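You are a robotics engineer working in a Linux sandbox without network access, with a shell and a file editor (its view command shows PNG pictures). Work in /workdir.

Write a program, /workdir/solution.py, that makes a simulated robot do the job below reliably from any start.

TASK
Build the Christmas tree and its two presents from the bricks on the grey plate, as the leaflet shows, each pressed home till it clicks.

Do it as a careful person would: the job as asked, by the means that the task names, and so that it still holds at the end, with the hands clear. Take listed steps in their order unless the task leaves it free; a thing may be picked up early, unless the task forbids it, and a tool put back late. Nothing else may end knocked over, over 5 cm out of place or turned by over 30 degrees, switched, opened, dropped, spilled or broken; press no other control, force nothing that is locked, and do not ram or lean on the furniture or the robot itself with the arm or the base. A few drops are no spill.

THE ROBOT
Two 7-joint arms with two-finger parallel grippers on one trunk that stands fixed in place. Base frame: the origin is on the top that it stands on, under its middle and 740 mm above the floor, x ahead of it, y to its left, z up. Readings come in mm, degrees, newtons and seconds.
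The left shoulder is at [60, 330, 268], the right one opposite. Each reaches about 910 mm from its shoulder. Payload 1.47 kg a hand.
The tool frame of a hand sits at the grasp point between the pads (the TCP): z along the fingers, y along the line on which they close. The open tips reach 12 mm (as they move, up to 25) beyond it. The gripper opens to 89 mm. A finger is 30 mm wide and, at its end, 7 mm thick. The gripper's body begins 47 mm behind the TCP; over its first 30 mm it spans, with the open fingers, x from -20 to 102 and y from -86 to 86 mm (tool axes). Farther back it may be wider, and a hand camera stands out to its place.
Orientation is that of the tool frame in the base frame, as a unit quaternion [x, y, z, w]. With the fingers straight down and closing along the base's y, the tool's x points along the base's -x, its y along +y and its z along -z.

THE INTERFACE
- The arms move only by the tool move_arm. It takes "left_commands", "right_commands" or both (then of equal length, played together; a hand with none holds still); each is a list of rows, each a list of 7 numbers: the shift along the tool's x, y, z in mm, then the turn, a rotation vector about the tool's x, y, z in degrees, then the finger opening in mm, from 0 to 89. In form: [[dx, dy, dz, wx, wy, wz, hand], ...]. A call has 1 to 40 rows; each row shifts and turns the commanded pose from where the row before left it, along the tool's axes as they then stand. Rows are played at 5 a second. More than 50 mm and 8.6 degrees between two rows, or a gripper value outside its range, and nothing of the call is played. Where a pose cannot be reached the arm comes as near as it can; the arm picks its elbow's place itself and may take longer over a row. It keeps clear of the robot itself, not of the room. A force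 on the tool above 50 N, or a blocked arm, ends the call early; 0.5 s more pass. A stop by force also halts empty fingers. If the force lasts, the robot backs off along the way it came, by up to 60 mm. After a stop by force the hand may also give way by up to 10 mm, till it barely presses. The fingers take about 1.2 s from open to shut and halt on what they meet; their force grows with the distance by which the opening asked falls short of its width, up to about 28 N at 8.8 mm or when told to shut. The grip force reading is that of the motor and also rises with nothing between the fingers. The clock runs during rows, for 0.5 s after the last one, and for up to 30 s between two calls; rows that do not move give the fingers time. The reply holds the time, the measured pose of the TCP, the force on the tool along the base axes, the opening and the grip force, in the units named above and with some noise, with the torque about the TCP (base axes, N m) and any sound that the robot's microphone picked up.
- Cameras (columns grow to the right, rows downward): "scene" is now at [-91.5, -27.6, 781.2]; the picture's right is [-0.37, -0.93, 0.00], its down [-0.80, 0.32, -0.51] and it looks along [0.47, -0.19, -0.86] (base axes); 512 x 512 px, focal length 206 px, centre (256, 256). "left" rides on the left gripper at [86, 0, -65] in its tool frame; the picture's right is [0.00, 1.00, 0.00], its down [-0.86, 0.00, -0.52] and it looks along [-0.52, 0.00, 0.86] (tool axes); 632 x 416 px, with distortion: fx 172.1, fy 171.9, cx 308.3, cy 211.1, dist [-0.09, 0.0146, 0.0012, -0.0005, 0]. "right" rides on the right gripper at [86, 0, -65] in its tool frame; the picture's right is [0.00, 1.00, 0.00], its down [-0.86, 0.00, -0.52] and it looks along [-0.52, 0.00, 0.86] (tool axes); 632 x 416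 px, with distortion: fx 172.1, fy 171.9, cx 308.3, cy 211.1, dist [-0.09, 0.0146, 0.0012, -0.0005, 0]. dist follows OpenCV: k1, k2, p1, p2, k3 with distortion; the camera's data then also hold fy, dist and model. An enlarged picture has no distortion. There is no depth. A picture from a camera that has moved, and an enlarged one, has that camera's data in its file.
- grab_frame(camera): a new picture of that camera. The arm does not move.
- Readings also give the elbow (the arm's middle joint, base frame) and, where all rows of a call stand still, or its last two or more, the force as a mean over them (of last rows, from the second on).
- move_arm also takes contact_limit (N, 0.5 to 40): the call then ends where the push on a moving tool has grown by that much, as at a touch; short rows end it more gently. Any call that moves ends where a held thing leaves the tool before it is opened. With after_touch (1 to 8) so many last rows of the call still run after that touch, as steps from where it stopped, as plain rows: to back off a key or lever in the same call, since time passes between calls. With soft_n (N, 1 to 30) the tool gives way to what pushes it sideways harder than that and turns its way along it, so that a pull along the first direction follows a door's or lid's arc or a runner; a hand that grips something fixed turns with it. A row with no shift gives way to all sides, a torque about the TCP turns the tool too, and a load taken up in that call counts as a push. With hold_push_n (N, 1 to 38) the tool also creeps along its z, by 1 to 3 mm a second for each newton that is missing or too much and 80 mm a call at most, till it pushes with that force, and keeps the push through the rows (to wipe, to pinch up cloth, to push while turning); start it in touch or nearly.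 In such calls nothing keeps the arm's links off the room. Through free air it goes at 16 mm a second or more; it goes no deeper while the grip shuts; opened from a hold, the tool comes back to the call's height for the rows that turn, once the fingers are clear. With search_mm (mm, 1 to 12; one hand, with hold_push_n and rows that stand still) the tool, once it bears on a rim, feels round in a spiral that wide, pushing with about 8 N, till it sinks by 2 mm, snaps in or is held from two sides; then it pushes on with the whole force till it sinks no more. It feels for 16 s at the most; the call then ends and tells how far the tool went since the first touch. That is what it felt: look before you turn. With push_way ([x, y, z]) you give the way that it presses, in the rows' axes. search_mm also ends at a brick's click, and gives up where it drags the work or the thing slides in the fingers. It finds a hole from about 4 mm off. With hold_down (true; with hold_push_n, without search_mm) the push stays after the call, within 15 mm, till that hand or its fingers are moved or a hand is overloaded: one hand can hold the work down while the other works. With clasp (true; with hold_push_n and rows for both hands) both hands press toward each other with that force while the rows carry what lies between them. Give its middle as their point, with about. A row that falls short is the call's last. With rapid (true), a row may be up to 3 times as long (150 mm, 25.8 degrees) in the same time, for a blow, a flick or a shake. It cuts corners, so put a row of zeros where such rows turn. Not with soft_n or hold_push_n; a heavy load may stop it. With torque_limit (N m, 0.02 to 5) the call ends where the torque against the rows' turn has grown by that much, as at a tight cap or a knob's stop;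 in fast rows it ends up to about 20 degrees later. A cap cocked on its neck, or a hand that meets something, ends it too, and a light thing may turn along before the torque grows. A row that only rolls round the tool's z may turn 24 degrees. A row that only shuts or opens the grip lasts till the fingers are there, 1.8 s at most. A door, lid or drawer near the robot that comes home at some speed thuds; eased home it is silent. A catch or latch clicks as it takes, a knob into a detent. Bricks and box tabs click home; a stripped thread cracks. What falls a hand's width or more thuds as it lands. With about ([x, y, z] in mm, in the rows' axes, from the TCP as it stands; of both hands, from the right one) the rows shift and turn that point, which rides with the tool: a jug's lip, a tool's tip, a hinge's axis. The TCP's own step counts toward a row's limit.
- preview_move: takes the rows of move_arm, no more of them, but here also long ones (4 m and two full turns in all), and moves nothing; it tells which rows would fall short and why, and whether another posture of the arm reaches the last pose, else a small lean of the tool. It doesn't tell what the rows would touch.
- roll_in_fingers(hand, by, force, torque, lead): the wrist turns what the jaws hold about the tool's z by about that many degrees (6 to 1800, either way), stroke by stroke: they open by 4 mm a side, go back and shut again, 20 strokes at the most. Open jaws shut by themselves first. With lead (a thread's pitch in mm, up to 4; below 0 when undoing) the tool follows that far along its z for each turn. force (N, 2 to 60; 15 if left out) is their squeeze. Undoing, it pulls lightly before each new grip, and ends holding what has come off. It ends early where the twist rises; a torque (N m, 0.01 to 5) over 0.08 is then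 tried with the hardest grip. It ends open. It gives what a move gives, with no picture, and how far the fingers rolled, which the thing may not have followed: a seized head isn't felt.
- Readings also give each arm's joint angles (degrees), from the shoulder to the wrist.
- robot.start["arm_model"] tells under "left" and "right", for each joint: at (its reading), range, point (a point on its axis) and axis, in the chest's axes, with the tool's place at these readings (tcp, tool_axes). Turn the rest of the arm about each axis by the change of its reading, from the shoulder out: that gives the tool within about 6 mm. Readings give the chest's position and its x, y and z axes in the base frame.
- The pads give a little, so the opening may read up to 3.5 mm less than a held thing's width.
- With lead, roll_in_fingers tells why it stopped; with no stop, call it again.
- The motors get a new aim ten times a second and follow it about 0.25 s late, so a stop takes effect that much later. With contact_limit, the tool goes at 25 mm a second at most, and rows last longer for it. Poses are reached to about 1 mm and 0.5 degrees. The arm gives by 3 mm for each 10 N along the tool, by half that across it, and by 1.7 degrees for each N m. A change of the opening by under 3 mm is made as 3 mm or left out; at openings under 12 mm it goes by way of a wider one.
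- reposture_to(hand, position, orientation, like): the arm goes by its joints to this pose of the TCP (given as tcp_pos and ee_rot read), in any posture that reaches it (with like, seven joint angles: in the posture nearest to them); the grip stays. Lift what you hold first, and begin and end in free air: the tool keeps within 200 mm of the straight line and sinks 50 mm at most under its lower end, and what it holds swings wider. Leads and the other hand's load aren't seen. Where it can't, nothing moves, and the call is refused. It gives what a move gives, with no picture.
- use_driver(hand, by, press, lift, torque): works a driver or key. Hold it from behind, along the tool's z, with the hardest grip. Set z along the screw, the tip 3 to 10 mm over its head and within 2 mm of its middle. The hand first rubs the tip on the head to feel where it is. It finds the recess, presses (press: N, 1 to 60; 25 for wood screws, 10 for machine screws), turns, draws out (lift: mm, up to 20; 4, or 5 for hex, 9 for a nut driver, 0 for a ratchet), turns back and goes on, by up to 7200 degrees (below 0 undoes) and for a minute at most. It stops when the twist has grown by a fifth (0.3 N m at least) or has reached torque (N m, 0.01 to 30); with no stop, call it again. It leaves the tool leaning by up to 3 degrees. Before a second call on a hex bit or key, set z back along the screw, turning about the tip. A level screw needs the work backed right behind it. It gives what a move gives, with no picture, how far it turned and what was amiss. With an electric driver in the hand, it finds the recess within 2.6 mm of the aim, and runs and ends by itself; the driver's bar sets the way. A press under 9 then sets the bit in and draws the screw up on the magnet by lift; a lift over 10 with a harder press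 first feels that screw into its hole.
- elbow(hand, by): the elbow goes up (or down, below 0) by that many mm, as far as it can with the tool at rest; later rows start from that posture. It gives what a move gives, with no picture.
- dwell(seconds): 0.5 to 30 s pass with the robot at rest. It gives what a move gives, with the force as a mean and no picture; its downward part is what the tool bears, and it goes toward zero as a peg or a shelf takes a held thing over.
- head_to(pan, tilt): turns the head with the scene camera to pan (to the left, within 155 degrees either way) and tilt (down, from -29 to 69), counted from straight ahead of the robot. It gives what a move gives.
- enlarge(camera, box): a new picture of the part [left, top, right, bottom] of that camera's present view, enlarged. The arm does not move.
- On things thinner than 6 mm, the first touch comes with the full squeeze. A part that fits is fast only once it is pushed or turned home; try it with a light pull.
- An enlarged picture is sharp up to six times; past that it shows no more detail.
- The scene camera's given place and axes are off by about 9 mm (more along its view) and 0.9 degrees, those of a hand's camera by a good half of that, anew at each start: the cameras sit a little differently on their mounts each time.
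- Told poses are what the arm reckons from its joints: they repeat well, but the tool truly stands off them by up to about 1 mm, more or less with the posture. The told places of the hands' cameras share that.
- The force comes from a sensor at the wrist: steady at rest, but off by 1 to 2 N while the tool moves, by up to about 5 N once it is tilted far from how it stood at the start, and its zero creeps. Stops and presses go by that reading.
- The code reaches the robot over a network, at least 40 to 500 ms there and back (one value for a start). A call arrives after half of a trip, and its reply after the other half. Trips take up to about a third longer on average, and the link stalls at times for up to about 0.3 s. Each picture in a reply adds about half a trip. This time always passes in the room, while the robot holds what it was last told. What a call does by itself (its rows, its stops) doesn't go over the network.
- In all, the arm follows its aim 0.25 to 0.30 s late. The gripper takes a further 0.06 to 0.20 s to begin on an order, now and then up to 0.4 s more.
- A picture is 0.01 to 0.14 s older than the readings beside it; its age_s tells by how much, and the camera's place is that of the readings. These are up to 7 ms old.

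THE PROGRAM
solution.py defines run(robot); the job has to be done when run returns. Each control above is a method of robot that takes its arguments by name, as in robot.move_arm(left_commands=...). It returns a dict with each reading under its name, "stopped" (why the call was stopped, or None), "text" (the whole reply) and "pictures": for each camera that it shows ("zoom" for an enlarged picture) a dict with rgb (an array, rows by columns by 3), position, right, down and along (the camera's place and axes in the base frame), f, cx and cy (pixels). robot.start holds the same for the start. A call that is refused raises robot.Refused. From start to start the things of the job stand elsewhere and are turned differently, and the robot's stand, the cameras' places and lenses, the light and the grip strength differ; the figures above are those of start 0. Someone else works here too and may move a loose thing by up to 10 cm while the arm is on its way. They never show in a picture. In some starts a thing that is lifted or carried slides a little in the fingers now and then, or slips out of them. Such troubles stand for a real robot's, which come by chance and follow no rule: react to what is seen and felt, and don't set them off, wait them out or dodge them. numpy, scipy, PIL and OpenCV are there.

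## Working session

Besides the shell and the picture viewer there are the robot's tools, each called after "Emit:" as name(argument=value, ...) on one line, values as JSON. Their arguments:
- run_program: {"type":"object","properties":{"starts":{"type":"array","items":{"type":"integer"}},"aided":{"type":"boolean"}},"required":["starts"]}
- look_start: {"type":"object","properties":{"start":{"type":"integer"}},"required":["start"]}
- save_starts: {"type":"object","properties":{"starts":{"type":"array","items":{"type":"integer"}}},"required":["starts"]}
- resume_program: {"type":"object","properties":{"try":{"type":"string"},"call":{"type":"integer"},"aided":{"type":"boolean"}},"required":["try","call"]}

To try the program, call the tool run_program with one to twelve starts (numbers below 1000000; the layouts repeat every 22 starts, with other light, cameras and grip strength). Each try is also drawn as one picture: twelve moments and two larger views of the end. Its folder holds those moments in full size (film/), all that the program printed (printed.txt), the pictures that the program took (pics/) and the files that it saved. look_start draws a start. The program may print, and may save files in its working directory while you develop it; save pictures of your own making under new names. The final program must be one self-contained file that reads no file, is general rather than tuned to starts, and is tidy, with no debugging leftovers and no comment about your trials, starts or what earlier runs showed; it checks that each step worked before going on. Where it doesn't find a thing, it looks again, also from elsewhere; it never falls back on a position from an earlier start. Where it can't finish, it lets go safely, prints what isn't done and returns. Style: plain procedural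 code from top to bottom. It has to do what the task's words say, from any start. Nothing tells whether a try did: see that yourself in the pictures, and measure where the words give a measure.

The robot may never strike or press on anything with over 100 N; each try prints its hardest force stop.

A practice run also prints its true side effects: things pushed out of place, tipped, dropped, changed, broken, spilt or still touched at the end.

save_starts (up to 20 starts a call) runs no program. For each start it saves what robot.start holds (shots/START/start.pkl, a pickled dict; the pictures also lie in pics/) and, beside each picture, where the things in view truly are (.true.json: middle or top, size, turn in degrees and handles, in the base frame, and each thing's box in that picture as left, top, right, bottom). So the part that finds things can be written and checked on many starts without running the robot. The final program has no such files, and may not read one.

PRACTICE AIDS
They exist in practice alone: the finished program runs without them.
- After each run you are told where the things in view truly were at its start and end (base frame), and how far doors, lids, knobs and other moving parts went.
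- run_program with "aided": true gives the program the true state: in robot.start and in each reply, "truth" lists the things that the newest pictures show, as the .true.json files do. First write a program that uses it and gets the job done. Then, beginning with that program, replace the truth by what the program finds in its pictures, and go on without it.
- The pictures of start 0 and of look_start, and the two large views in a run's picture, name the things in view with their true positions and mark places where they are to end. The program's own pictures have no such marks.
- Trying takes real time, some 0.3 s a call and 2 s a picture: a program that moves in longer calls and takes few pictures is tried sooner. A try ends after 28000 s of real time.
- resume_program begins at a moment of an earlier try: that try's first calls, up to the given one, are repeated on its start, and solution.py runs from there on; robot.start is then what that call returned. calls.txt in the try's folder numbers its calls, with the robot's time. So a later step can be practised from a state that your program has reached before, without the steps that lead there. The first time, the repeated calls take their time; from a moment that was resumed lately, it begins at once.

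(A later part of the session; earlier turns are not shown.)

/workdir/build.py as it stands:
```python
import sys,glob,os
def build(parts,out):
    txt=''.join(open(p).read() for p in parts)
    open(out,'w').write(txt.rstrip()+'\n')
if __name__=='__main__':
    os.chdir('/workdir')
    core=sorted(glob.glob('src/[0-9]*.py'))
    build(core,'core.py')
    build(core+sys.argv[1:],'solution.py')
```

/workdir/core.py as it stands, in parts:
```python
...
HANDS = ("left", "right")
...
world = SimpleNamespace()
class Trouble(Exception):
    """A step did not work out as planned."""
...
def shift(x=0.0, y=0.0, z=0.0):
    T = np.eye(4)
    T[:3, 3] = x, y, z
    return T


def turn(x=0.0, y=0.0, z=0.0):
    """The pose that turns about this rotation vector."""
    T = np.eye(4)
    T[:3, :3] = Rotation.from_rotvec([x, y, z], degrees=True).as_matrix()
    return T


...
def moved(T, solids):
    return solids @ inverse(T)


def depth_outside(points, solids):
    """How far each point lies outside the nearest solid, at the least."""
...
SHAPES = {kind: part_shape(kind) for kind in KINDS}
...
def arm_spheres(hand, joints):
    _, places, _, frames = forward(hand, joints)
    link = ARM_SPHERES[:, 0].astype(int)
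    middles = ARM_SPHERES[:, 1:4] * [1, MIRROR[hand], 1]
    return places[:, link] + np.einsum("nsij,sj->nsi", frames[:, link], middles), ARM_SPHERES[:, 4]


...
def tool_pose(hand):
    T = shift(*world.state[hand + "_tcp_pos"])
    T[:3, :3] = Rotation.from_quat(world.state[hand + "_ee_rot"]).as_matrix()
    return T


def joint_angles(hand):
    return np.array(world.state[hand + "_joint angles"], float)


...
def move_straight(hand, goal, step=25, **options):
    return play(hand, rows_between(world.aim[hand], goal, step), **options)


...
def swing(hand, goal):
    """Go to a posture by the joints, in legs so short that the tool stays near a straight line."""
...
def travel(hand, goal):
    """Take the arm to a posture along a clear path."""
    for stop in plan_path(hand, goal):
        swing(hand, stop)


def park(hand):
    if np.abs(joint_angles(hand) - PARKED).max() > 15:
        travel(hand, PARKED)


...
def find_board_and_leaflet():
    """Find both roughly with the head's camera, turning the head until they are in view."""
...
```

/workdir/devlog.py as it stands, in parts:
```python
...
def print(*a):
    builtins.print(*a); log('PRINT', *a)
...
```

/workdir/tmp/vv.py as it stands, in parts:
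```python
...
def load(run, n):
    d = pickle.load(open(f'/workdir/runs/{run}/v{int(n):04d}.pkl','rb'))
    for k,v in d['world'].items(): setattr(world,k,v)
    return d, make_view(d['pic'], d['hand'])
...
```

```bash
cd /workdir && cat > tmp/c6.py <<'EOF'
import sys,glob; sys.path.insert(0,'/workdir/tmp')
from vv import *
np.set_printoptions(precision=0, suppress=True, linewidth=220)
run='028_start16'
for f in sorted(glob.glob(f'runs/{run}/v*.pkl')):
    d=pickle.load(open(f,'rb')); n=int(f[-8:-4])
    if 160<n<216: print(n,[t['centre'][:2] for t in d['truth'] or [] if 'leaflet' in t['name']], np.array(d['world']['state']['left_joint angles']),np.array(d['world']['state']['left_tcp_pos']), d['world']['leaflet'][:2,3])
EOF
python3 tmp/c6.py; grep TOSSED runs/028_start16/log.txt | tail -4; python3 tmp/vv.py -o 028_start16 280 284 275 028_start5 256 258 028_start40 268
```

```text
161 [[194.0, -17.0]] [24. 15.  3. 86. -1. 79. 28.] [554.  81. 300.] [195. -17.]
162 [[194.0, -17.0]] [24. 15.  3. 86. -1. 79. 28.] [554.  81. 300.] [195. -17.]
163 [[194.0, -17.0]] [24. 15.  3. 86. -1. 79. 28.] [554.  81. 300.] [195. -17.]
164 [[194.0, -17.0]] [24. 15.  3. 86. -1. 79. 28.] [554.  81. 300.] [195. -17.]
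165 [[194.0, -17.0]] [24. 15.  3. 86. -1. 79. 28.] [554.  81. 300.] [195. -17.]
166 [[194.0, -17.0]] [24. 15.  3. 86. -1. 79. 28.] [554.  81. 300.] [195. -17.]
167 [[194.0, -17.0]] [24. 15.  3. 86. -1. 79. 28.] [554.  81. 300.] [195. -17.]
168 [[194.0, -17.0]] [24. 15.  3. 86. -1. 79. 28.] [554.  81. 300.] [195. -17.]
169 [[194.0, -17.0]] [24. 15.  3. 86. -1. 79. 28.] [554.  81. 300.] [195. -17.]
172 [] [  8.  29.   0.  99.  -1.  52. 113.] [636. 242. 103.] [195. -17.]
177 [] [  9.  31.  -0.  98.  -0.  51. 112.] [638. 242.  88.] [195. -17.]
185 [] [-3. 48. -1. 65. -1. 79. 35.] [676. 367.  99.] [195. -17.]
190 [] [-2. 46. -1. 71. -1. 76. 35.] [665. 364.  86.] [195. -17.]
198 [] [  6.  -1. -12. 141.  -1.  41. -24.] [459. 372. 104.] [195. -17.]
203 [] [  6.   1. -12. 141.  -0.  38. -25.] [460. 371.  90.] [195. -17.]
206 [] [ 16.  25.  -2. 107.   1.  48. -16.] [593. 190.  89.] [195. -17.]
214 [[183.0, -30.0]] [28. 15. -2. 87.  0. 78. 26.] [554.  81. 300.] [195. -17.]
215 [[183.0, -30.0]] [28. 15. -2. 87.  0. 78. 26.] [554.  81. 300.] [195. -17.]
 212.7 #119 TOSSED green slope [464.3 275.7  95. ]
 275.6 #144 TOSSED green slope [535.2 162.1 111.2]
 376.6 #179 TOSSED green 2x6 [ 488.2 -159.   123.1]
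 401.4 #192 TOSSED green 2x4 [571.8  16.3 120.4]
```

View /workdir/tmp/a.png

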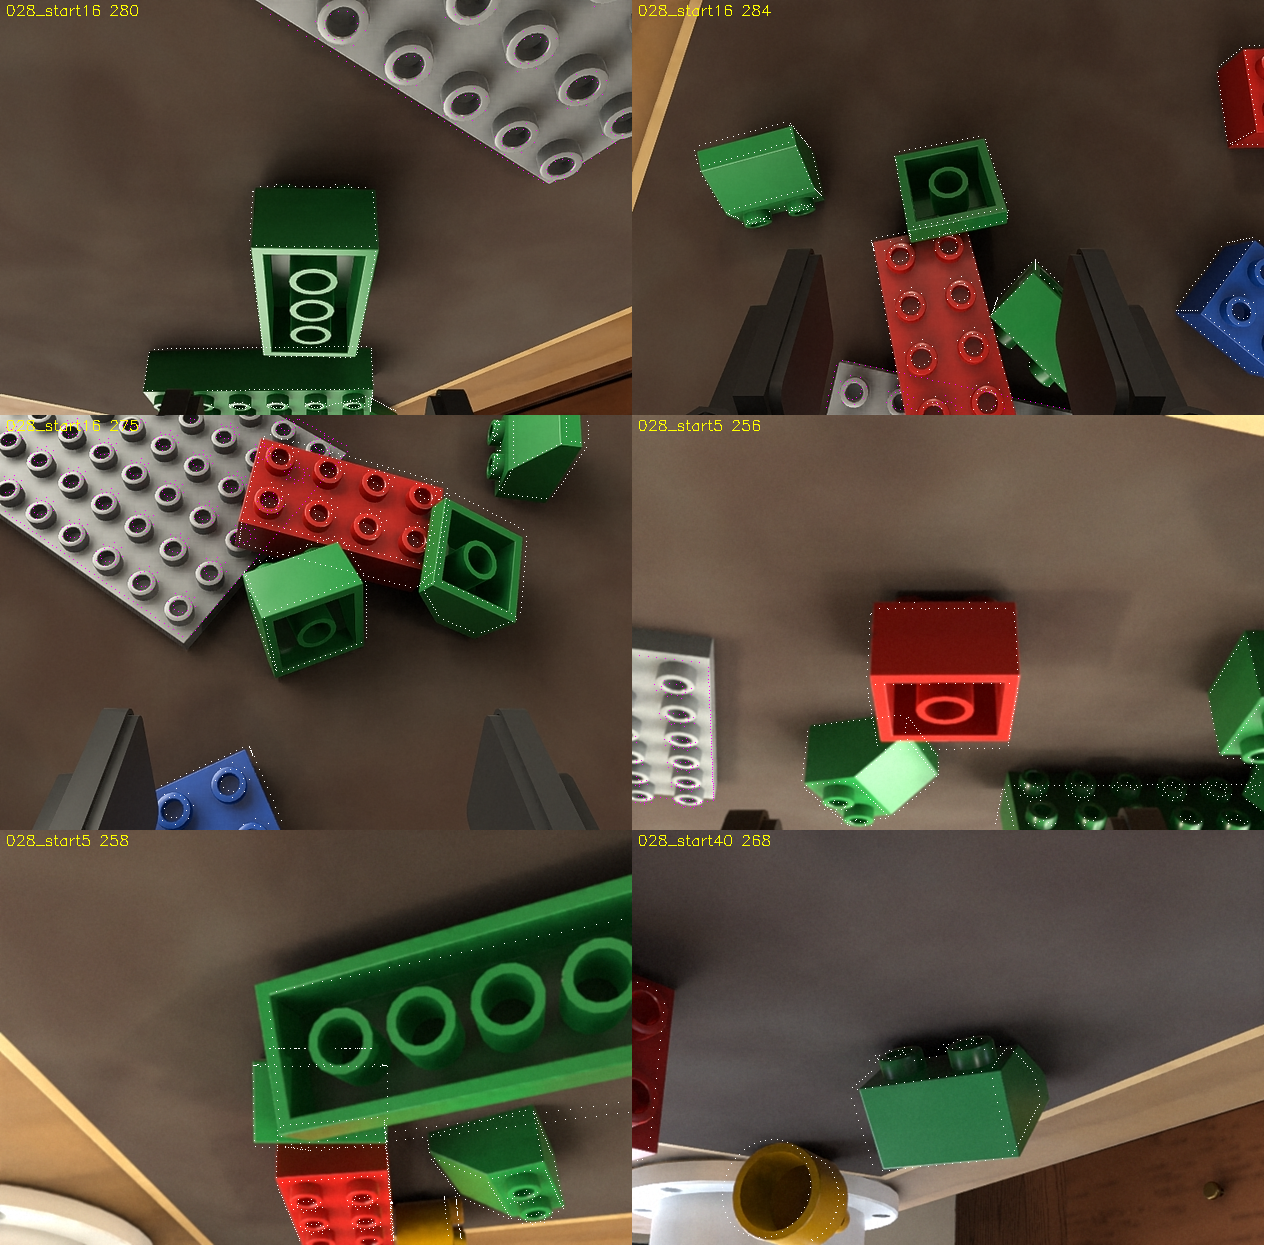

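```bash
cd /workdir && cat > exp_sh.py <<'EOF'
def set_out():
    def leaf(tag):
        r = world.robot.grab_frame(camera='scene')
        t = [t for t in r['truth'] if 'leaflet' in t['name']]
        q = joint_angles('left')
        m, rad = arm_spheres('left', q)
        room = (depth_outside(m, moved(world.leaflet, SHAPES['leaflet'].solids)) - rad)[0]
        print(tag, q.round(), [(x['centre'][:2], x['yaw']) for x in t], 'room', room[:5].round(), room[5:].min().round())
    for hand in HANDS:
        move_straight(hand, shift(z=max(0, 430 - tool_pose(hand)[2, 3])) @ tool_pose(hand))
    find_board_and_leaflet(); world.plate = world.board
    world.leaflet = shift(194, -17) @ turn(z=99)
    for hand in HANDS: park(hand)
    leaf('park')
    for q in ([24, 15, 3, 86, -1, 79, 28], [8, 29, 0, 99, -1, 52, 113], [-3, 46, -1, 65, -1, 79, 35], [6, -1, -12, 141, -1, 41, -24], [16, 25, -2, 107, 1, 48, -16], [-3, 40, -1, 65, -1, 79, 35]):
        travel('left', np.array(q, float)); leaf('go')
    for j in (-6, -9, -12, -16, -20):
        swing('left', np.array([j, 40, -1, 65, -1, 79, 35.])); leaf('swing')
    raise Trouble('enough')
EOF
python3 build.py devlog.py exp_sh.py
```

```text
(no output)
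```

Emit:
run_program(starts=[16], aided=true)

```text
start 16: the program ran to its end; ended at 38 s after 29 calls; force stops 0; side effects: none; picture: runs/029_start16/film.png
truly, at the start (base frame, mm): grey base plate middle [506.0, 82.0, 15.0], turned 90.0 degrees; red two-by-four brick middle [514.0, -237.0, 22.0], turned -91.0 degrees; green two-by-six brick middle [634.0, 261.0, 22.0], turned 103.0 degrees; orange two-by-two brick middle [461.0, -105.0, 22.0], turned -30.0 degrees; green two-by-two sloped brick middle [548.0, -22.0, 22.0], turned -16.0 degrees; green two-by-two sloped brick middle [625.0, -147.0, 22.0], turned 55.0 degrees; green two-by-four brick middle [660.0, 364.0, 19.0], turned -142.0 degrees; green two-by-two sloped brick middle [498.0, 215.0, 22.0], turned 87.0 degrees; green two-by-two sloped brick middle [431.0, 213.0, 22.0], turned -88.0 degrees; green two-by-two brick middle [619.0, -282.0, 12.0], turned -146.0 degrees; yellow round brick middle [453.0, -225.0, 22.0], turned 27.0 degrees; blue two-by-two brick middle [460.0, 371.0, 22.0], turned -109.0 degrees; red two-by-two brick middle [527.0, -124.0, 22.0], turned -103.0 degrees; brick tree leaflet middle [194.0, -17.0, 133.0], turned 99.0 degrees; brick board middle [505.0, 80.0, 5.0], turned 90.0 degrees
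truly, at the end (base frame, mm): grey base plate middle [506.0, 82.0, 15.0], turned 90.0 degrees; red two-by-four brick middle [514.0, -237.0, 22.0], turned -91.0 degrees; green two-by-six brick middle [634.0, 261.0, 22.0], turned 103.0 degrees; orange two-by-two brick middle [461.0, -105.0, 22.0], turned -30.0 degrees; green two-by-two sloped brick middle [548.0, -22.0, 22.0], turned -16.0 degrees; green two-by-two sloped brick middle [625.0, -147.0, 22.0], turned 55.0 degrees; green two-by-four brick middle [660.0, 364.0, 19.0], turned -142.0 degrees; green two-by-two sloped brick middle [498.0, 215.0, 22.0], turned 87.0 degrees; green two-by-two sloped brick middle [431.0, 213.0, 22.0], turned -88.0 degrees; green two-by-two brick middle [619.0, -282.0, 12.0], turned -146.0 degrees; yellow round brick middle [453.0, -225.0, 22.0], turned 27.0 degrees; blue two-by-two brick middle [460.0, 371.0, 22.0], turned -109.0 degrees; red two-by-two brick middle [527.0, -124.0, 22.0], turned -103.0 degrees
park [ 33. -35.   0.  80.   1. 110.  -1.] [] room [ 39.  60.  90. 152. 176.] 184.0
go [25. 15.  2. 86. -1. 79. 28.] [([194.0, -17.0], 99.0)] room [ 31.  23.  62.  81. 111.] 149.0
go [  8.  29.  -1.  99.  -1.  52. 113.] [] room [ 21.  31.  31.  63. 130.] 195.0
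go [-3. 46. -1. 65. -1. 79. 35.] [] room [ 18.  25.  37.  86. 156.] 219.0
go [  3.  -1.  -9. 141.  -1.  41. -24.] [] room [ 19.  18.  67. 102. 154.] 150.0
go [ 16.  25.  -1. 107.   1.  48. -16.] [([194.0, -17.0], 99.0)] room [ 25.  38.  42.  60. 118.] 181.0
go [-3. 40. -2. 65. -0. 79. 35.] [] room [ 18.  27.  33.  81. 150.] 215.0
swing [-5. 40. -2. 65.  0. 79. 34.] [] room [ 18.  29.  35.  81. 151.] 216.0
swing [-9. 40. -1. 65. -1. 79. 35.] [] room [ 18.  32.  40.  86. 151.] 216.0
swing [-11.  40.  -2.  65.  -0.  79.  35.] [] room [ 18.  16.  42.  90. 151.] 215.0
swing [-16.  40.  -0.  65.  -2.  79.  35.] [] room [ 18.  20.  47.  99. 150.] 209.0
swing [-19.  40.  -2.  65.  -1.  79.  35.] [] room [ 19.  23.  49. 105. 149.] 205.0
Trouble with finding the things: enough.
Nothing is built.
```

```bash
cd /workdir; ls; wc -l src/*.py; cat build.py; cat src/00_head.py src/10_geom.py src/20_arm.py
```

```text
__pycache__
build.py
collect.py
core.py
data
dev.py
devlog.py
exp.py
exp_sh.py
exphead.py
kin.py
lg.sh
log.txt
pics
runs
seated.sh
shots
solution.py
src
start0
stat.sh
tmp
toss.py
toss_all.py
truthw.py
   59 src/00_head.py
  191 src/10_geom.py
  201 src/20_arm.py
   78 src/30_move.py
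  151 src/40_see.py
   63 src/42_search.py
  134 src/50_bricks.py
  144 src/55_survey.py
  208 src/60_plan.py
  263 src/70_act.py
  103 src/80_run.py
 1595 total
import sys,glob,os
def build(parts,out):
    txt=''.join(open(p).read() for p in parts)
    open(out,'w').write(txt.rstrip()+'\n')
if __name__=='__main__':
    os.chdir('/workdir')
    core=sorted(glob.glob('src/[0-9]*.py'))
    build(core,'core.py')
    build(core+sys.argv[1:],'solution.py')
"""Build the brick Christmas tree and its two presents on the grey plate.

Lengths are in mm and angles in degrees. A pose is a 4 x 4 matrix. A brick's frame sits in the middle
of its underside, with z toward the studs and x along its length (down the slope of a sloped brick).
"""
import functools
import itertools
from collections import Counter
from types import SimpleNamespace

import cv2
import numpy as np
from scipy.optimize import least_squares
from scipy.sparse.csgraph import dijkstra
from scipy.spatial import ConvexHull
from scipy.spatial.transform import Rotation

# ---------------------------------------------------------------- the job

PITCH, HEIGHT, PLATE_HEIGHT, SLOPE_LIP = 16.0, 19.2, 6.4, 7.2
STUD, STUD_RADIUS, HOLE_RADIUS = 4.1, 4.6, 2.92
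INSET = 0.28  # a brick's rounded edges show this far inside its grid
BOARD, RIM = (330.0, 142.5, 10.0), 6.0  # half its length and width, and its height

# Studs along x and y, and the turn after which the part looks the same again.
KINDS = {"plate": (8, 6, 180), "2x6": (6, 2, 180), "2x4": (4, 2, 180),
         "2x2": (2, 2, 90), "round": (2, 2, 90), "slope": (2, 2, 360)}

# The leaflet's steps in their order: colour, kind, x, y on the plate, layer, turn.
STEPS = [("red", "2x4", 0, 16, 0, 0),
         ("green", "2x6", 0, 16, 1, 0),
         ("orange", "2x2", 0, 16, 2, 0),
         ("green", "slope", 32, 16, 2, 0),
         ("green", "slope", -32, 16, 2, 180),
         ("green", "2x4", 0, 16, 3, 0),
         ("green", "slope", 16, 16, 4, 0),
         ("green", "slope", -16, 16, 4, 180),
         ("green", "2x2", 0, 16, 5, 0),
         ("yellow", "round", 0, 16, 6, 0),
         ("red", "2x2", 48, -32, 0, 0),
         ("blue", "2x2", -48, -32, 0, 0)]

# Each colour's range of hue, saturation and brightness.
COLOURS = {"red": (-20, 11, 0.42, 1, 0.1, 2), "orange": (11, 29.5, 0.74, 1, 0.15, 2),
           "yellow": (29.5, 60, 0.76, 1, 0.15, 2), "green": (80, 165, 0.27, 1, 0.08, 2),
           "blue": (205, 250, 0.4, 1, 0.12, 2), "grey": (0, 360, 0, 0.19, 0.25, 2),
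           "card": (0, 360, 0, 0.3, 0.25, 2), "mat": (0, 360, 0, 0.45, 0, 0.55), "glare": (0, 360, 0, 1, 0.93, 2)}
BRICK_COLOURS = ("red", "orange", "yellow", "green", "blue")

HANDS = ("left", "right")

# What the program knows: the last readings, the cameras' corrections and where things are.
world = SimpleNamespace()


class Trouble(Exception):
    """A step did not work out as planned."""


# ---------------------------------------------------------------- poses and shapes

def shift(x=0.0, y=0.0, z=0.0):
    T = np.eye(4)
    T[:3, 3] = x, y, z
    return T


def turn(x=0.0, y=0.0, z=0.0):
    """The pose that turns about this rotation vector."""
    T = np.eye(4)
    T[:3, :3] = Rotation.from_rotvec([x, y, z], degrees=True).as_matrix()
    return T


def inverse(T):
    return np.linalg.inv(T)


def apply(T, points):
    return np.asarray(points, float) @ T[:3, :3].T + T[:3, 3]


def twist(T):
    """A pose as six numbers: its shift and its rotation vector."""
    return np.r_[T[:3, 3], Rotation.from_matrix(T[:3, :3]).as_rotvec(degrees=True)]


def untwist(v):
    return shift(*v[:3]) @ turn(*v[3:])


def heading(T):
    return np.degrees(np.arctan2(T[1, 0] - T[0, 1], T[0, 0] + T[1, 1]))


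def tilt(T):
    return np.degrees(np.arccos(np.clip(T[2, 2], -1, 1)))


def levelled(T, z):
    """The level pose at this height that has T's place and heading."""
    return shift(T[0, 3], T[1, 3], z) @ turn(z=heading(T))


def apart(A, B):
    """The level distance between two poses."""
    return np.linalg.norm(A[:2, 3] - B[:2, 3])


def deviation(A, B):
    """The largest of the six numbers by which two poses differ."""
    return np.abs(twist(inverse(A) @ B)).max()


FINGERS_DOWN = turn(x=180)
UP = np.array([0.0, 0.0, 1.0])
NOTHING = np.zeros((0, 10, 4))


def box(x0, x1, y0, y1, z0, z1):
    return np.array(list(itertools.product((x0, x1), (y0, y1), (z0, z1))), float)


def circle(radius, z, count):
    a = (np.arange(count) + 0.5) * 2 * np.pi / count
    return np.c_[radius * np.cos(a), radius * np.sin(a), np.full(count, z)]


def solid(corners, grow=0.0):
    """A convex body as a stack of one: ten planes, each negative on the inside. Spare ones lie far off."""
    planes = np.unique(np.round(ConvexHull(corners).equations, 5) + 0.0, axis=0) - [0, 0, 0, grow]
    return np.r_[planes, np.tile([0, 0, 0, -1000], (10, 1))][None, :10]


def column(x, y, radius, z0, z1):
    return solid(np.r_[circle(radius, z0, 8), circle(radius, z1, 8)] + [x, y, 0])


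def moved(T, solids):
    return solids @ inverse(T)


def depth_outside(points, solids):
    """How far each point lies outside the nearest solid, at the least."""
    flat, solids = np.insert(points.reshape(-1, 3), 3, 1, axis=1).astype(np.float32), solids.astype(np.float32)
    least = np.full(len(flat), np.inf)
    for planes in solids:
        outside = planes @ flat.T
        depth = outside.max(0)
        near = np.flatnonzero((depth > 0.01) & (depth < np.minimum(least, 70)))
        beyond = np.maximum(outside[:, near], 0)  # off an edge or a corner, the planes add up
        depth[near] = np.maximum(depth[near], (beyond ** 2).sum(0) / np.linalg.norm(planes[:, :3].T @ beyond, axis=0))
        least = np.minimum(least, depth)
    return least.reshape(points.shape[:-1])


def outline(corners):
    return list(zip(corners, np.roll(corners, -1, 0)))


def make_shape(lines, loops, solids, spacing=2):
    """A thing as points on its edges, the edges' directions there, and solids that hide them."""
    points = list(loops)
    ways = [np.roll(loop, -1, 0) - np.roll(loop, 1, 0) for loop in loops]
    for p, q in lines:
        count = max(2, round(np.linalg.norm(q - p) / spacing))
        points.append(p + (q - p) * np.linspace(0, 1, count + 2)[1:-1, None])
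        ways.append(np.tile(q - p, (count, 1)))
    ways = np.concatenate(ways)
    return SimpleNamespace(points=np.concatenate(points), ways=ways / np.linalg.norm(ways, axis=1)[:, None],
                           solids=np.concatenate(solids))


def part_shape(kind):
    """The shape of a brick or of the plate, with its outermost corners and the block that it fills."""
    nx, ny, _ = KINDS[kind]
    a, b = nx * PITCH / 2 - INSET, ny * PITCH / 2 - INSET
    top = PLATE_HEIGHT if kind == "plate" else HEIGHT
    studs = [np.array([(i - (nx - 1) / 2) * PITCH, (j - (ny - 1) / 2) * PITCH, 0])
             for i in range(1 if kind == "slope" else nx) for j in range(ny)]
    loops = [circle(radius, top + STUD, count) + stud
             for stud in studs for radius, count in ((HOLE_RADIUS, 12), (STUD_RADIUS, 8))]
    if kind == "round":
        corners = np.r_[circle(a, 0, 24), circle(a, top, 24)]
        body, lines = column(0, 0, a, 0, top), []
        loops += [circle(a, 0, 48), circle(a, top, 48)]
    else:
        profile = [(-a, 0), (a, 0), (a, top), (-a, top)]
        if kind == "slope":
            profile[2:3] = [(a, SLOPE_LIP), (0, top)]
        near, far = (np.array([(x, y, z) for x, z in profile]) for y in (-b, b))
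        corners = np.r_[near, far]
        body, lines = solid(corners), [*zip(near, far), *outline(near), *outline(far)]
    if kind == "plate":  # its foot is lost in its own shadow
        lines = [(p, q) for p, q in lines if p[2] and q[2]]
    shape = make_shape(lines, loops, [body] + [column(x, y, STUD_RADIUS, top - 2, top + STUD) for x, y, _ in studs])
    corners = np.concatenate([corners] + [circle(STUD_RADIUS, top + STUD, 6) + stud for stud in studs])
    shape.corners = corners[ConvexHull(corners).vertices]
    shape.half, shape.block = np.array([a, b]), solid(box(-a, a, -b, b, 0, top + STUD))
    return shape


def rectangle(a, b, z):
    return np.array([(-a, -b, z), (a, -b, z), (a, b, z), (-a, b, z)], float)


SHAPES = {kind: part_shape(kind) for kind in KINDS}

# The ways in which each kind can lie, upright first, with the turn after which that looks the same again.
LIES = {kind: [(np.eye(4), KINDS[kind][2]), (turn(x=180), KINDS[kind][2]), (turn(x=90), 360)] for kind in KINDS}
LIES["2x4"].append((turn(y=90), 360))
LIES["2x6"].append((turn(y=90), 360))
LIES["round"].append((turn(x=90) @ turn(z=45), 360))
LIES["slope"] += [(turn(x=-90), 360), (turn(y=-90), 360), (turn(y=142), 360)]

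# The board is seen by the dark mat inside its rim.
BOARD_SOLID = solid(box(-BOARD[0], BOARD[0], -BOARD[1], BOARD[1], 0, BOARD[2]))
SHAPES["board"] = make_shape(outline(rectangle(BOARD[0] - RIM, BOARD[1] - RIM, BOARD[2])), [], [BOARD_SOLID], 10)

# The leaflet is a leaning card, with a foot and a stand behind it. Its y points away from the reader.
CARD = np.array([(-210, -96, 3), (210, -96, 3), (210, 59, 266), (-210, 59, 266)], float)
FOOT = rectangle(210, 96, 2)
STAND = np.array([(x, y, z) for x in (-150, 150) for y, z in ((-90, 0), (96, 0), (50, 245))], float)
LEAFLET_PARTS = [np.r_[CARD, CARD + [0, 3, -1.5]], np.r_[FOOT, FOOT - [0, 0, 2]], STAND]
SHAPES["leaflet"] = make_shape(outline(CARD) + outline(FOOT)[1:], [], [solid(part) for part in LEAFLET_PARTS], 10)


def seat(step):
    """Where a step's brick belongs, in the plate's frame."""
    _, _, x, y, layer, angle = step
    return shift(x, y, PLATE_HEIGHT + layer * HEIGHT) @ turn(z=angle)


def build_parts():
    """The plate and what is built on it, as kinds and poses in the plate's frame."""
    return [("plate", np.eye(4))] + [(step[1], seat(step)) for step in world.built]


def build_shape(ceiling=np.inf):
    """The plate and what is built on it as one shape, without covered studs and without edges above the ceiling."""
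    parts = [(SHAPES[kind], T) for kind, T in build_parts()]
    points = np.concatenate([apply(T, shape.points) for shape, T in parts])
    ways = np.concatenate([shape.ways @ T[:3, :3].T for shape, T in parts])
    bare = depth_outside(points, np.concatenate([moved(T, shape.solids[:1]) for shape, T in parts])) > -1
    bare &= points[:, 2] < ceiling
    return SimpleNamespace(points=points[bare], ways=ways[bare],
                           solids=np.concatenate([moved(T, shape.solids) for shape, T in parts]),
                           corners=np.concatenate([apply(T, shape.corners) for shape, T in parts]))


# ---------------------------------------------------------------- the arms' kinematics and room

SHOULDERS = {"left": np.array([60.0, 330, 268]), "right": np.array([60.0, -330, 268])}
MIRROR = {"left": -1, "right": 1}
LINKS = np.array([(0, 0, 0), (0, 0, 293), (52.5, 0, 0), (-77.5, 0, 342.5), (0, 0, 0), (-76, 0, 97), (0, 0, 149.8)])
LOWEST = np.array([-120, -90, -100, 12, -170, -88, -168.0])
HIGHEST = np.array([120, 100, 100, 173, 170, 140, 168.0])

TABLE = solid(box(-2000, 2000, -2000, 2000, -500, 0))
HEAD_POLE = column(-45, 0, 75, 0, 900)
ARM_BASES = np.concatenate([column(x, y, 78, 0, 335) for x, y, _ in SHOULDERS.values()])
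LEAFLET_ROOM = np.concatenate([solid(part, 10) for part in LEAFLET_PARTS])
PARKED = np.array([35, -35, 0, 80, 0, 110, 0.0])

# Spheres that cover the right arm: the link, the middle in that link's frame, the radius.
ARM_SPHERES = np.array([(1, 0, 80, 0, 56), (1, 0, 85, 60, 54), (1, 0, 70, 120, 58), (1, 0, 10, 165, 58),
                        (2, 15, 0, -58, 60), (3, 0, 0, 0, 62), (3, 0, -70, 0, 60), (3, -35, -75, 55, 56),
                        (3, -70, -45, 110, 58), (3, -77, 0, 160, 52), (4, 0, 0, -130, 48), (4, 0, -35, -80, 48),
                        (4, 0, -60, -40, 48), (4, 0, -55, 0, 52), (5, 0, 5, 0, 52), (5, -60, 0, 10, 56),
                        (5, -76, 0, 65, 46)], float)


def other(hand):
    return HANDS[hand == "left"]


def forward(hand, joints):
    """For each row of joint angles: the tool's pose, and the joints' places and axes and the links' axes."""
    q = np.radians(np.atleast_2d(joints))
    R = np.tile(np.eye(3), (len(q), 1, 1))
    p = np.tile(SHOULDERS[hand], (len(q), 1))
    places, axes, frames = [], [], []
    for i, link in enumerate(LINKS):
        axis = np.array([0, 1, 0]) if i % 2 else np.array([0, 0, MIRROR[hand]])
        places.append(p)
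        axes.append(R @ axis)
        R = R @ Rotation.from_rotvec(q[:, i, None] * axis).as_matrix()
        frames.append(R)
        p = p + R @ link
    T = np.tile(np.eye(4), (len(q), 1, 1))
    T[:, :3, :3], T[:, :3, 3] = R * [-1, -1, 1], p
    return T, np.stack(places, 1), np.stack(axes, 1), np.stack(frames, 1)


def solve_joints(hand, goals, joints, stiff):
    """Joint angles near the given ones for each goal pose, and whether they reach it. One joint is kept stiff."""
    q = np.array(np.atleast_2d(joints), float)
    ease = np.where(np.arange(7) == stiff, 0.3 if stiff else 0.02, 1)
    for _ in range(30):
        T, places, axes, _ = forward(hand, q)
        miss = np.c_[(goals[..., :3, 3] - T[:, :3, 3]) / 300,
                     Rotation.from_matrix(goals[..., :3, :3] @ T[:, :3, :3].transpose(0, 2, 1)).as_rotvec()]
        size = np.linalg.norm(miss, axis=1)
        if size.max() < 1e-4:
            break
        miss /= np.maximum(1, size / 0.4)[:, None]
        free = ease * np.where((q <= LOWEST) | (q >= HIGHEST), 0.1, 1)
        J = np.concatenate([np.cross(axes, T[:, None, :3, 3] - places) / 300, axes], 2) * free[..., None]
        step = J @ np.linalg.solve(J.transpose(0, 2, 1) @ J + 5e-4 * np.eye(6), miss[..., None])
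        q = np.clip(q + np.degrees(free * step[..., 0]), LOWEST, HIGHEST)
    return q, size < 2e-3


def postures(hand, goals, swivel=0):
    """An elbow-up posture for each goal pose, and whether it reaches it. With swivel, the elbow leans inward."""
    goals = np.asarray(goals).reshape(-1, 4, 4)
    wrist = goals[:, :3, 3] - 247 * goals[:, :3, 2] - SHOULDERS[hand]
    q = np.tile([0, 10, 0, 115, 0, 55, 0.0], (len(goals), 1))
    q[:, 0] = MIRROR[hand] * np.degrees(np.arctan2(wrist[:, 1], wrist[:, 0]))
    roll = inverse(forward(hand, q)[0]) @ goals
    q[:, 6] = MIRROR[hand] * np.degrees(np.arctan2(roll[:, 1, 0] - roll[:, 0, 1], roll[:, 0, 0] + roll[:, 1, 1]))
    q += np.multiply(swivel, [1, 0, -1, 0, 0, 0, 0])
    return solve_joints(hand, goals, np.clip(q, LOWEST, HIGHEST), stiff=0 if swivel else 2)


def tip_reach(gap):
    """How far the finger tips stand beyond the tool point at this opening."""
    return np.sqrt(55 ** 2 - (gap / 2 - 9.5) ** 2) - 30


def hand_spheres(gap):
    """Spheres (x, y, z, radius) that cover the fingers, the gripper's body and its camera."""
    y, z = gap / 2, tip_reach(gap)
    finger = [(x, y + dy, z - dz, 0) for x in (-16, -8, 0, 8, 16) for dy in (0, 7) for dz in (0, 14)]
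    finger += [(x, y + 7, z, 0) for x in (-12, -4, 4, 12)]
    finger += [(x, y + 14, z - 10, 0) for x in (-7, 7)] + [(x, y + 4, z - 30, 4) for x in (-12, 12)]
    finger += [(0, y + 12, z - 46, 13), (0, y + 26, z - 60, 11), (0, y * 0.7 + 44, z - 72, 12),
               (0, 32, -70, 27), (0, 22, -105, 34), (0, 12, -148, 44)]
    body = [(0, 0, -70, 27), (94, 0, -80, 20), (65, 0, -105, 10), (-45, 0, -103, 24)]
    return np.r_[finger, np.multiply(finger, [1, -1, 1, 1]), body]


@functools.cache
def opening_spheres(width):
    """The hand's spheres while it lets go of something this wide."""
    return np.r_[hand_spheres(width), hand_spheres(min(width + 10, 89))]


def arm_spheres(hand, joints):
    _, places, _, frames = forward(hand, joints)
    link = ARM_SPHERES[:, 0].astype(int)
    middles = ARM_SPHERES[:, 1:4] * [1, MIRROR[hand], 1]
    return places[:, link] + np.einsum("nsij,sj->nsi", frames[:, link], middles), ARM_SPHERES[:, 4]


def obstacles(without=None):
    """Everything that a hand has to keep clear of, as solids."""
    solids = [TABLE, HEAD_POLE, ARM_BASES, moved(world.leaflet, LEAFLET_ROOM), moved(world.board, BOARD_SOLID)]
    solids += [moved(world.plate @ T, SHAPES[kind].block) for kind, T in build_parts()]
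    solids += [moved(brick.pose, SHAPES[brick.kind].block) for brick in world.loose if brick is not without]
    return np.concatenate(solids)


def hand_room(tools, spheres, solids):
    """The free room around the hand at each of these poses of the tool."""
    tools = np.asarray(tools).reshape(-1, 4, 4)
    middles = spheres[:, :3] @ tools[:, :3, :3].transpose(0, 2, 1) + tools[:, None, :3, 3]
    return (depth_outside(middles, solids) - spheres[:, 3]).min(1)


def arm_room(hand, joints, other_joints):
    """The free room between the arm's links and the leaflet, the table's things and the other arm."""
    middles, radii = arm_spheres(hand, joints)
    solids = [moved(shift(z=40), TABLE), HEAD_POLE, moved(world.leaflet, SHAPES["leaflet"].solids)]
    solids += [moved(world.plate @ T, SHAPES[kind].block) for kind, T in build_parts()]
    room = depth_outside(middles, np.concatenate(solids)) - radii
    room[:, :2] += 8  # the shoulder only turns on the spot and needs less margin
    theirs, their_radii = arm_spheres(other(hand), other_joints)
    theirs = np.r_[theirs[0], apply(forward(other(hand), other_joints)[0][0], [(0, 0, -110), (30, 0, -40)])]
    between = np.linalg.norm(middles[:, :, None] - theirs, axis=3) - radii[:, None] - np.r_[their_radii, 70, 90]
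    return np.minimum(room.min(1), between.min((1, 2)) - 25)


def reachable(hand, tools, spheres, margin, without=None):
    """A posture for each pose of the tool, and whether the arm can take it with this much room round the hand."""
    tools = np.reshape(tools, (-1, 4, 4))
    joints, fine = np.zeros((len(tools), 7)), np.zeros(len(tools), bool)
    unsolved = hand_room(tools, spheres, obstacles(without)) > margin
    for swivel in (0, 20, 40, -20):
        if unsolved.any():
            q, reached = postures(hand, tools[unsolved], swivel)
            reached &= np.minimum(q - LOWEST, HIGHEST - q).min(1) > 3
            clear = arm_room(hand, q, PARKED) > 10
            joints[unsolved], fine[unsolved] = q, reached & clear
            unsolved[unsolved] = reached & ~clear
    return joints, fine


def carried_spheres(hand):
    """The hand's spheres as it is now, with those of the brick that it holds."""
    spheres = hand_spheres(world.state[hand + "_finger_gap"])
    held = world.held[hand]
    if held:
        a, b = SHAPES[held.kind].half
        points = [(x, y, 0) for x in np.linspace(-a, a, 7) for y in (-b, 0, b)]
        spheres = np.r_[spheres, np.c_[apply(held.grip, points), np.zeros(len(points))]]
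    return spheres


def stopovers(hand, start, goal):
    """Postures that a path may pass through: above its two ends, and high over the table."""
    ends = np.repeat([start, goal], 8, axis=0)
    tools = forward(hand, ends)[0]
    outward = (tools[:, :3, 3] - SHOULDERS[hand]) * [1, 1, 0]
    out, up = np.tile([(0, 30), (0, 70), (0, 120), (0, 200), (50, 50), (100, 120), (-50, 50), (-100, 120)], (2, 1)).T
    tools[:, :3, 3] += out[:, None] * outward / np.linalg.norm(outward, axis=1)[:, None] + up[:, None] * UP
    high = [(base, shoulder, 0, elbow, 0, 180 - shoulder - elbow, (start[6] + goal[6]) / 2)
            for base in range(-35, 80, 18) for shoulder, elbow in ((-25, 95), (-20, 125), (0, 95), (20, 60), (20, 90))]
    return np.r_[solve_joints(hand, tools, ends, stiff=0)[0], high]


def plan_path(hand, goal):
    """Postures to pass through on the way to this one: the shortest chain of legs that leaves enough room."""
    def room_at(joints):
        return np.minimum(hand_room(forward(hand, joints)[0], spheres, solids),
                          arm_room(hand, joints, joint_angles(other(hand))) - 5)

    spheres, solids = carried_spheres(hand), obstacles()
    stops = stopovers(hand, joint_angles(hand), goal)
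    stops = np.r_[[joint_angles(hand), goal], stops[room_at(stops) > 8]]
    cost = 30 + np.abs((stops[:, None] - stops) * [1, 1, 1, 1, 0.5, 0.5, 0.3]).sum(2)
    checked = set()
    while True:
        total, following = dijkstra(cost, indices=1, return_predecessors=True)
        if total[0] > 1e5:
            raise Trouble("there is no clear way for the arm")
        path = [0]
        while path[-1] != 1:
            path.append(following[path[-1]])
        legs = {(min(leg), max(leg)) for leg in zip(path, path[1:])} - checked
        if not legs:
            return stops[path[1:]]
        for a, b in legs:
            room = room_at(np.linspace(stops[a], stops[b], int(np.abs(stops[a] - stops[b]).max() / 2.5) + 5))
            gain = np.linspace(-2, 40, len(room))
            wanted = np.minimum(np.minimum(room[0] + gain, room[-1] + gain[::-1]), 15)
            blocked = room.min() < min(3, room[0] - 2, room[-1] - 2)
            cost[a, b] = cost[b, a] = cost[a, b] + 40 * max(0, (wanted - room).max()) + 1e6 * blocked
        checked |= legs
```

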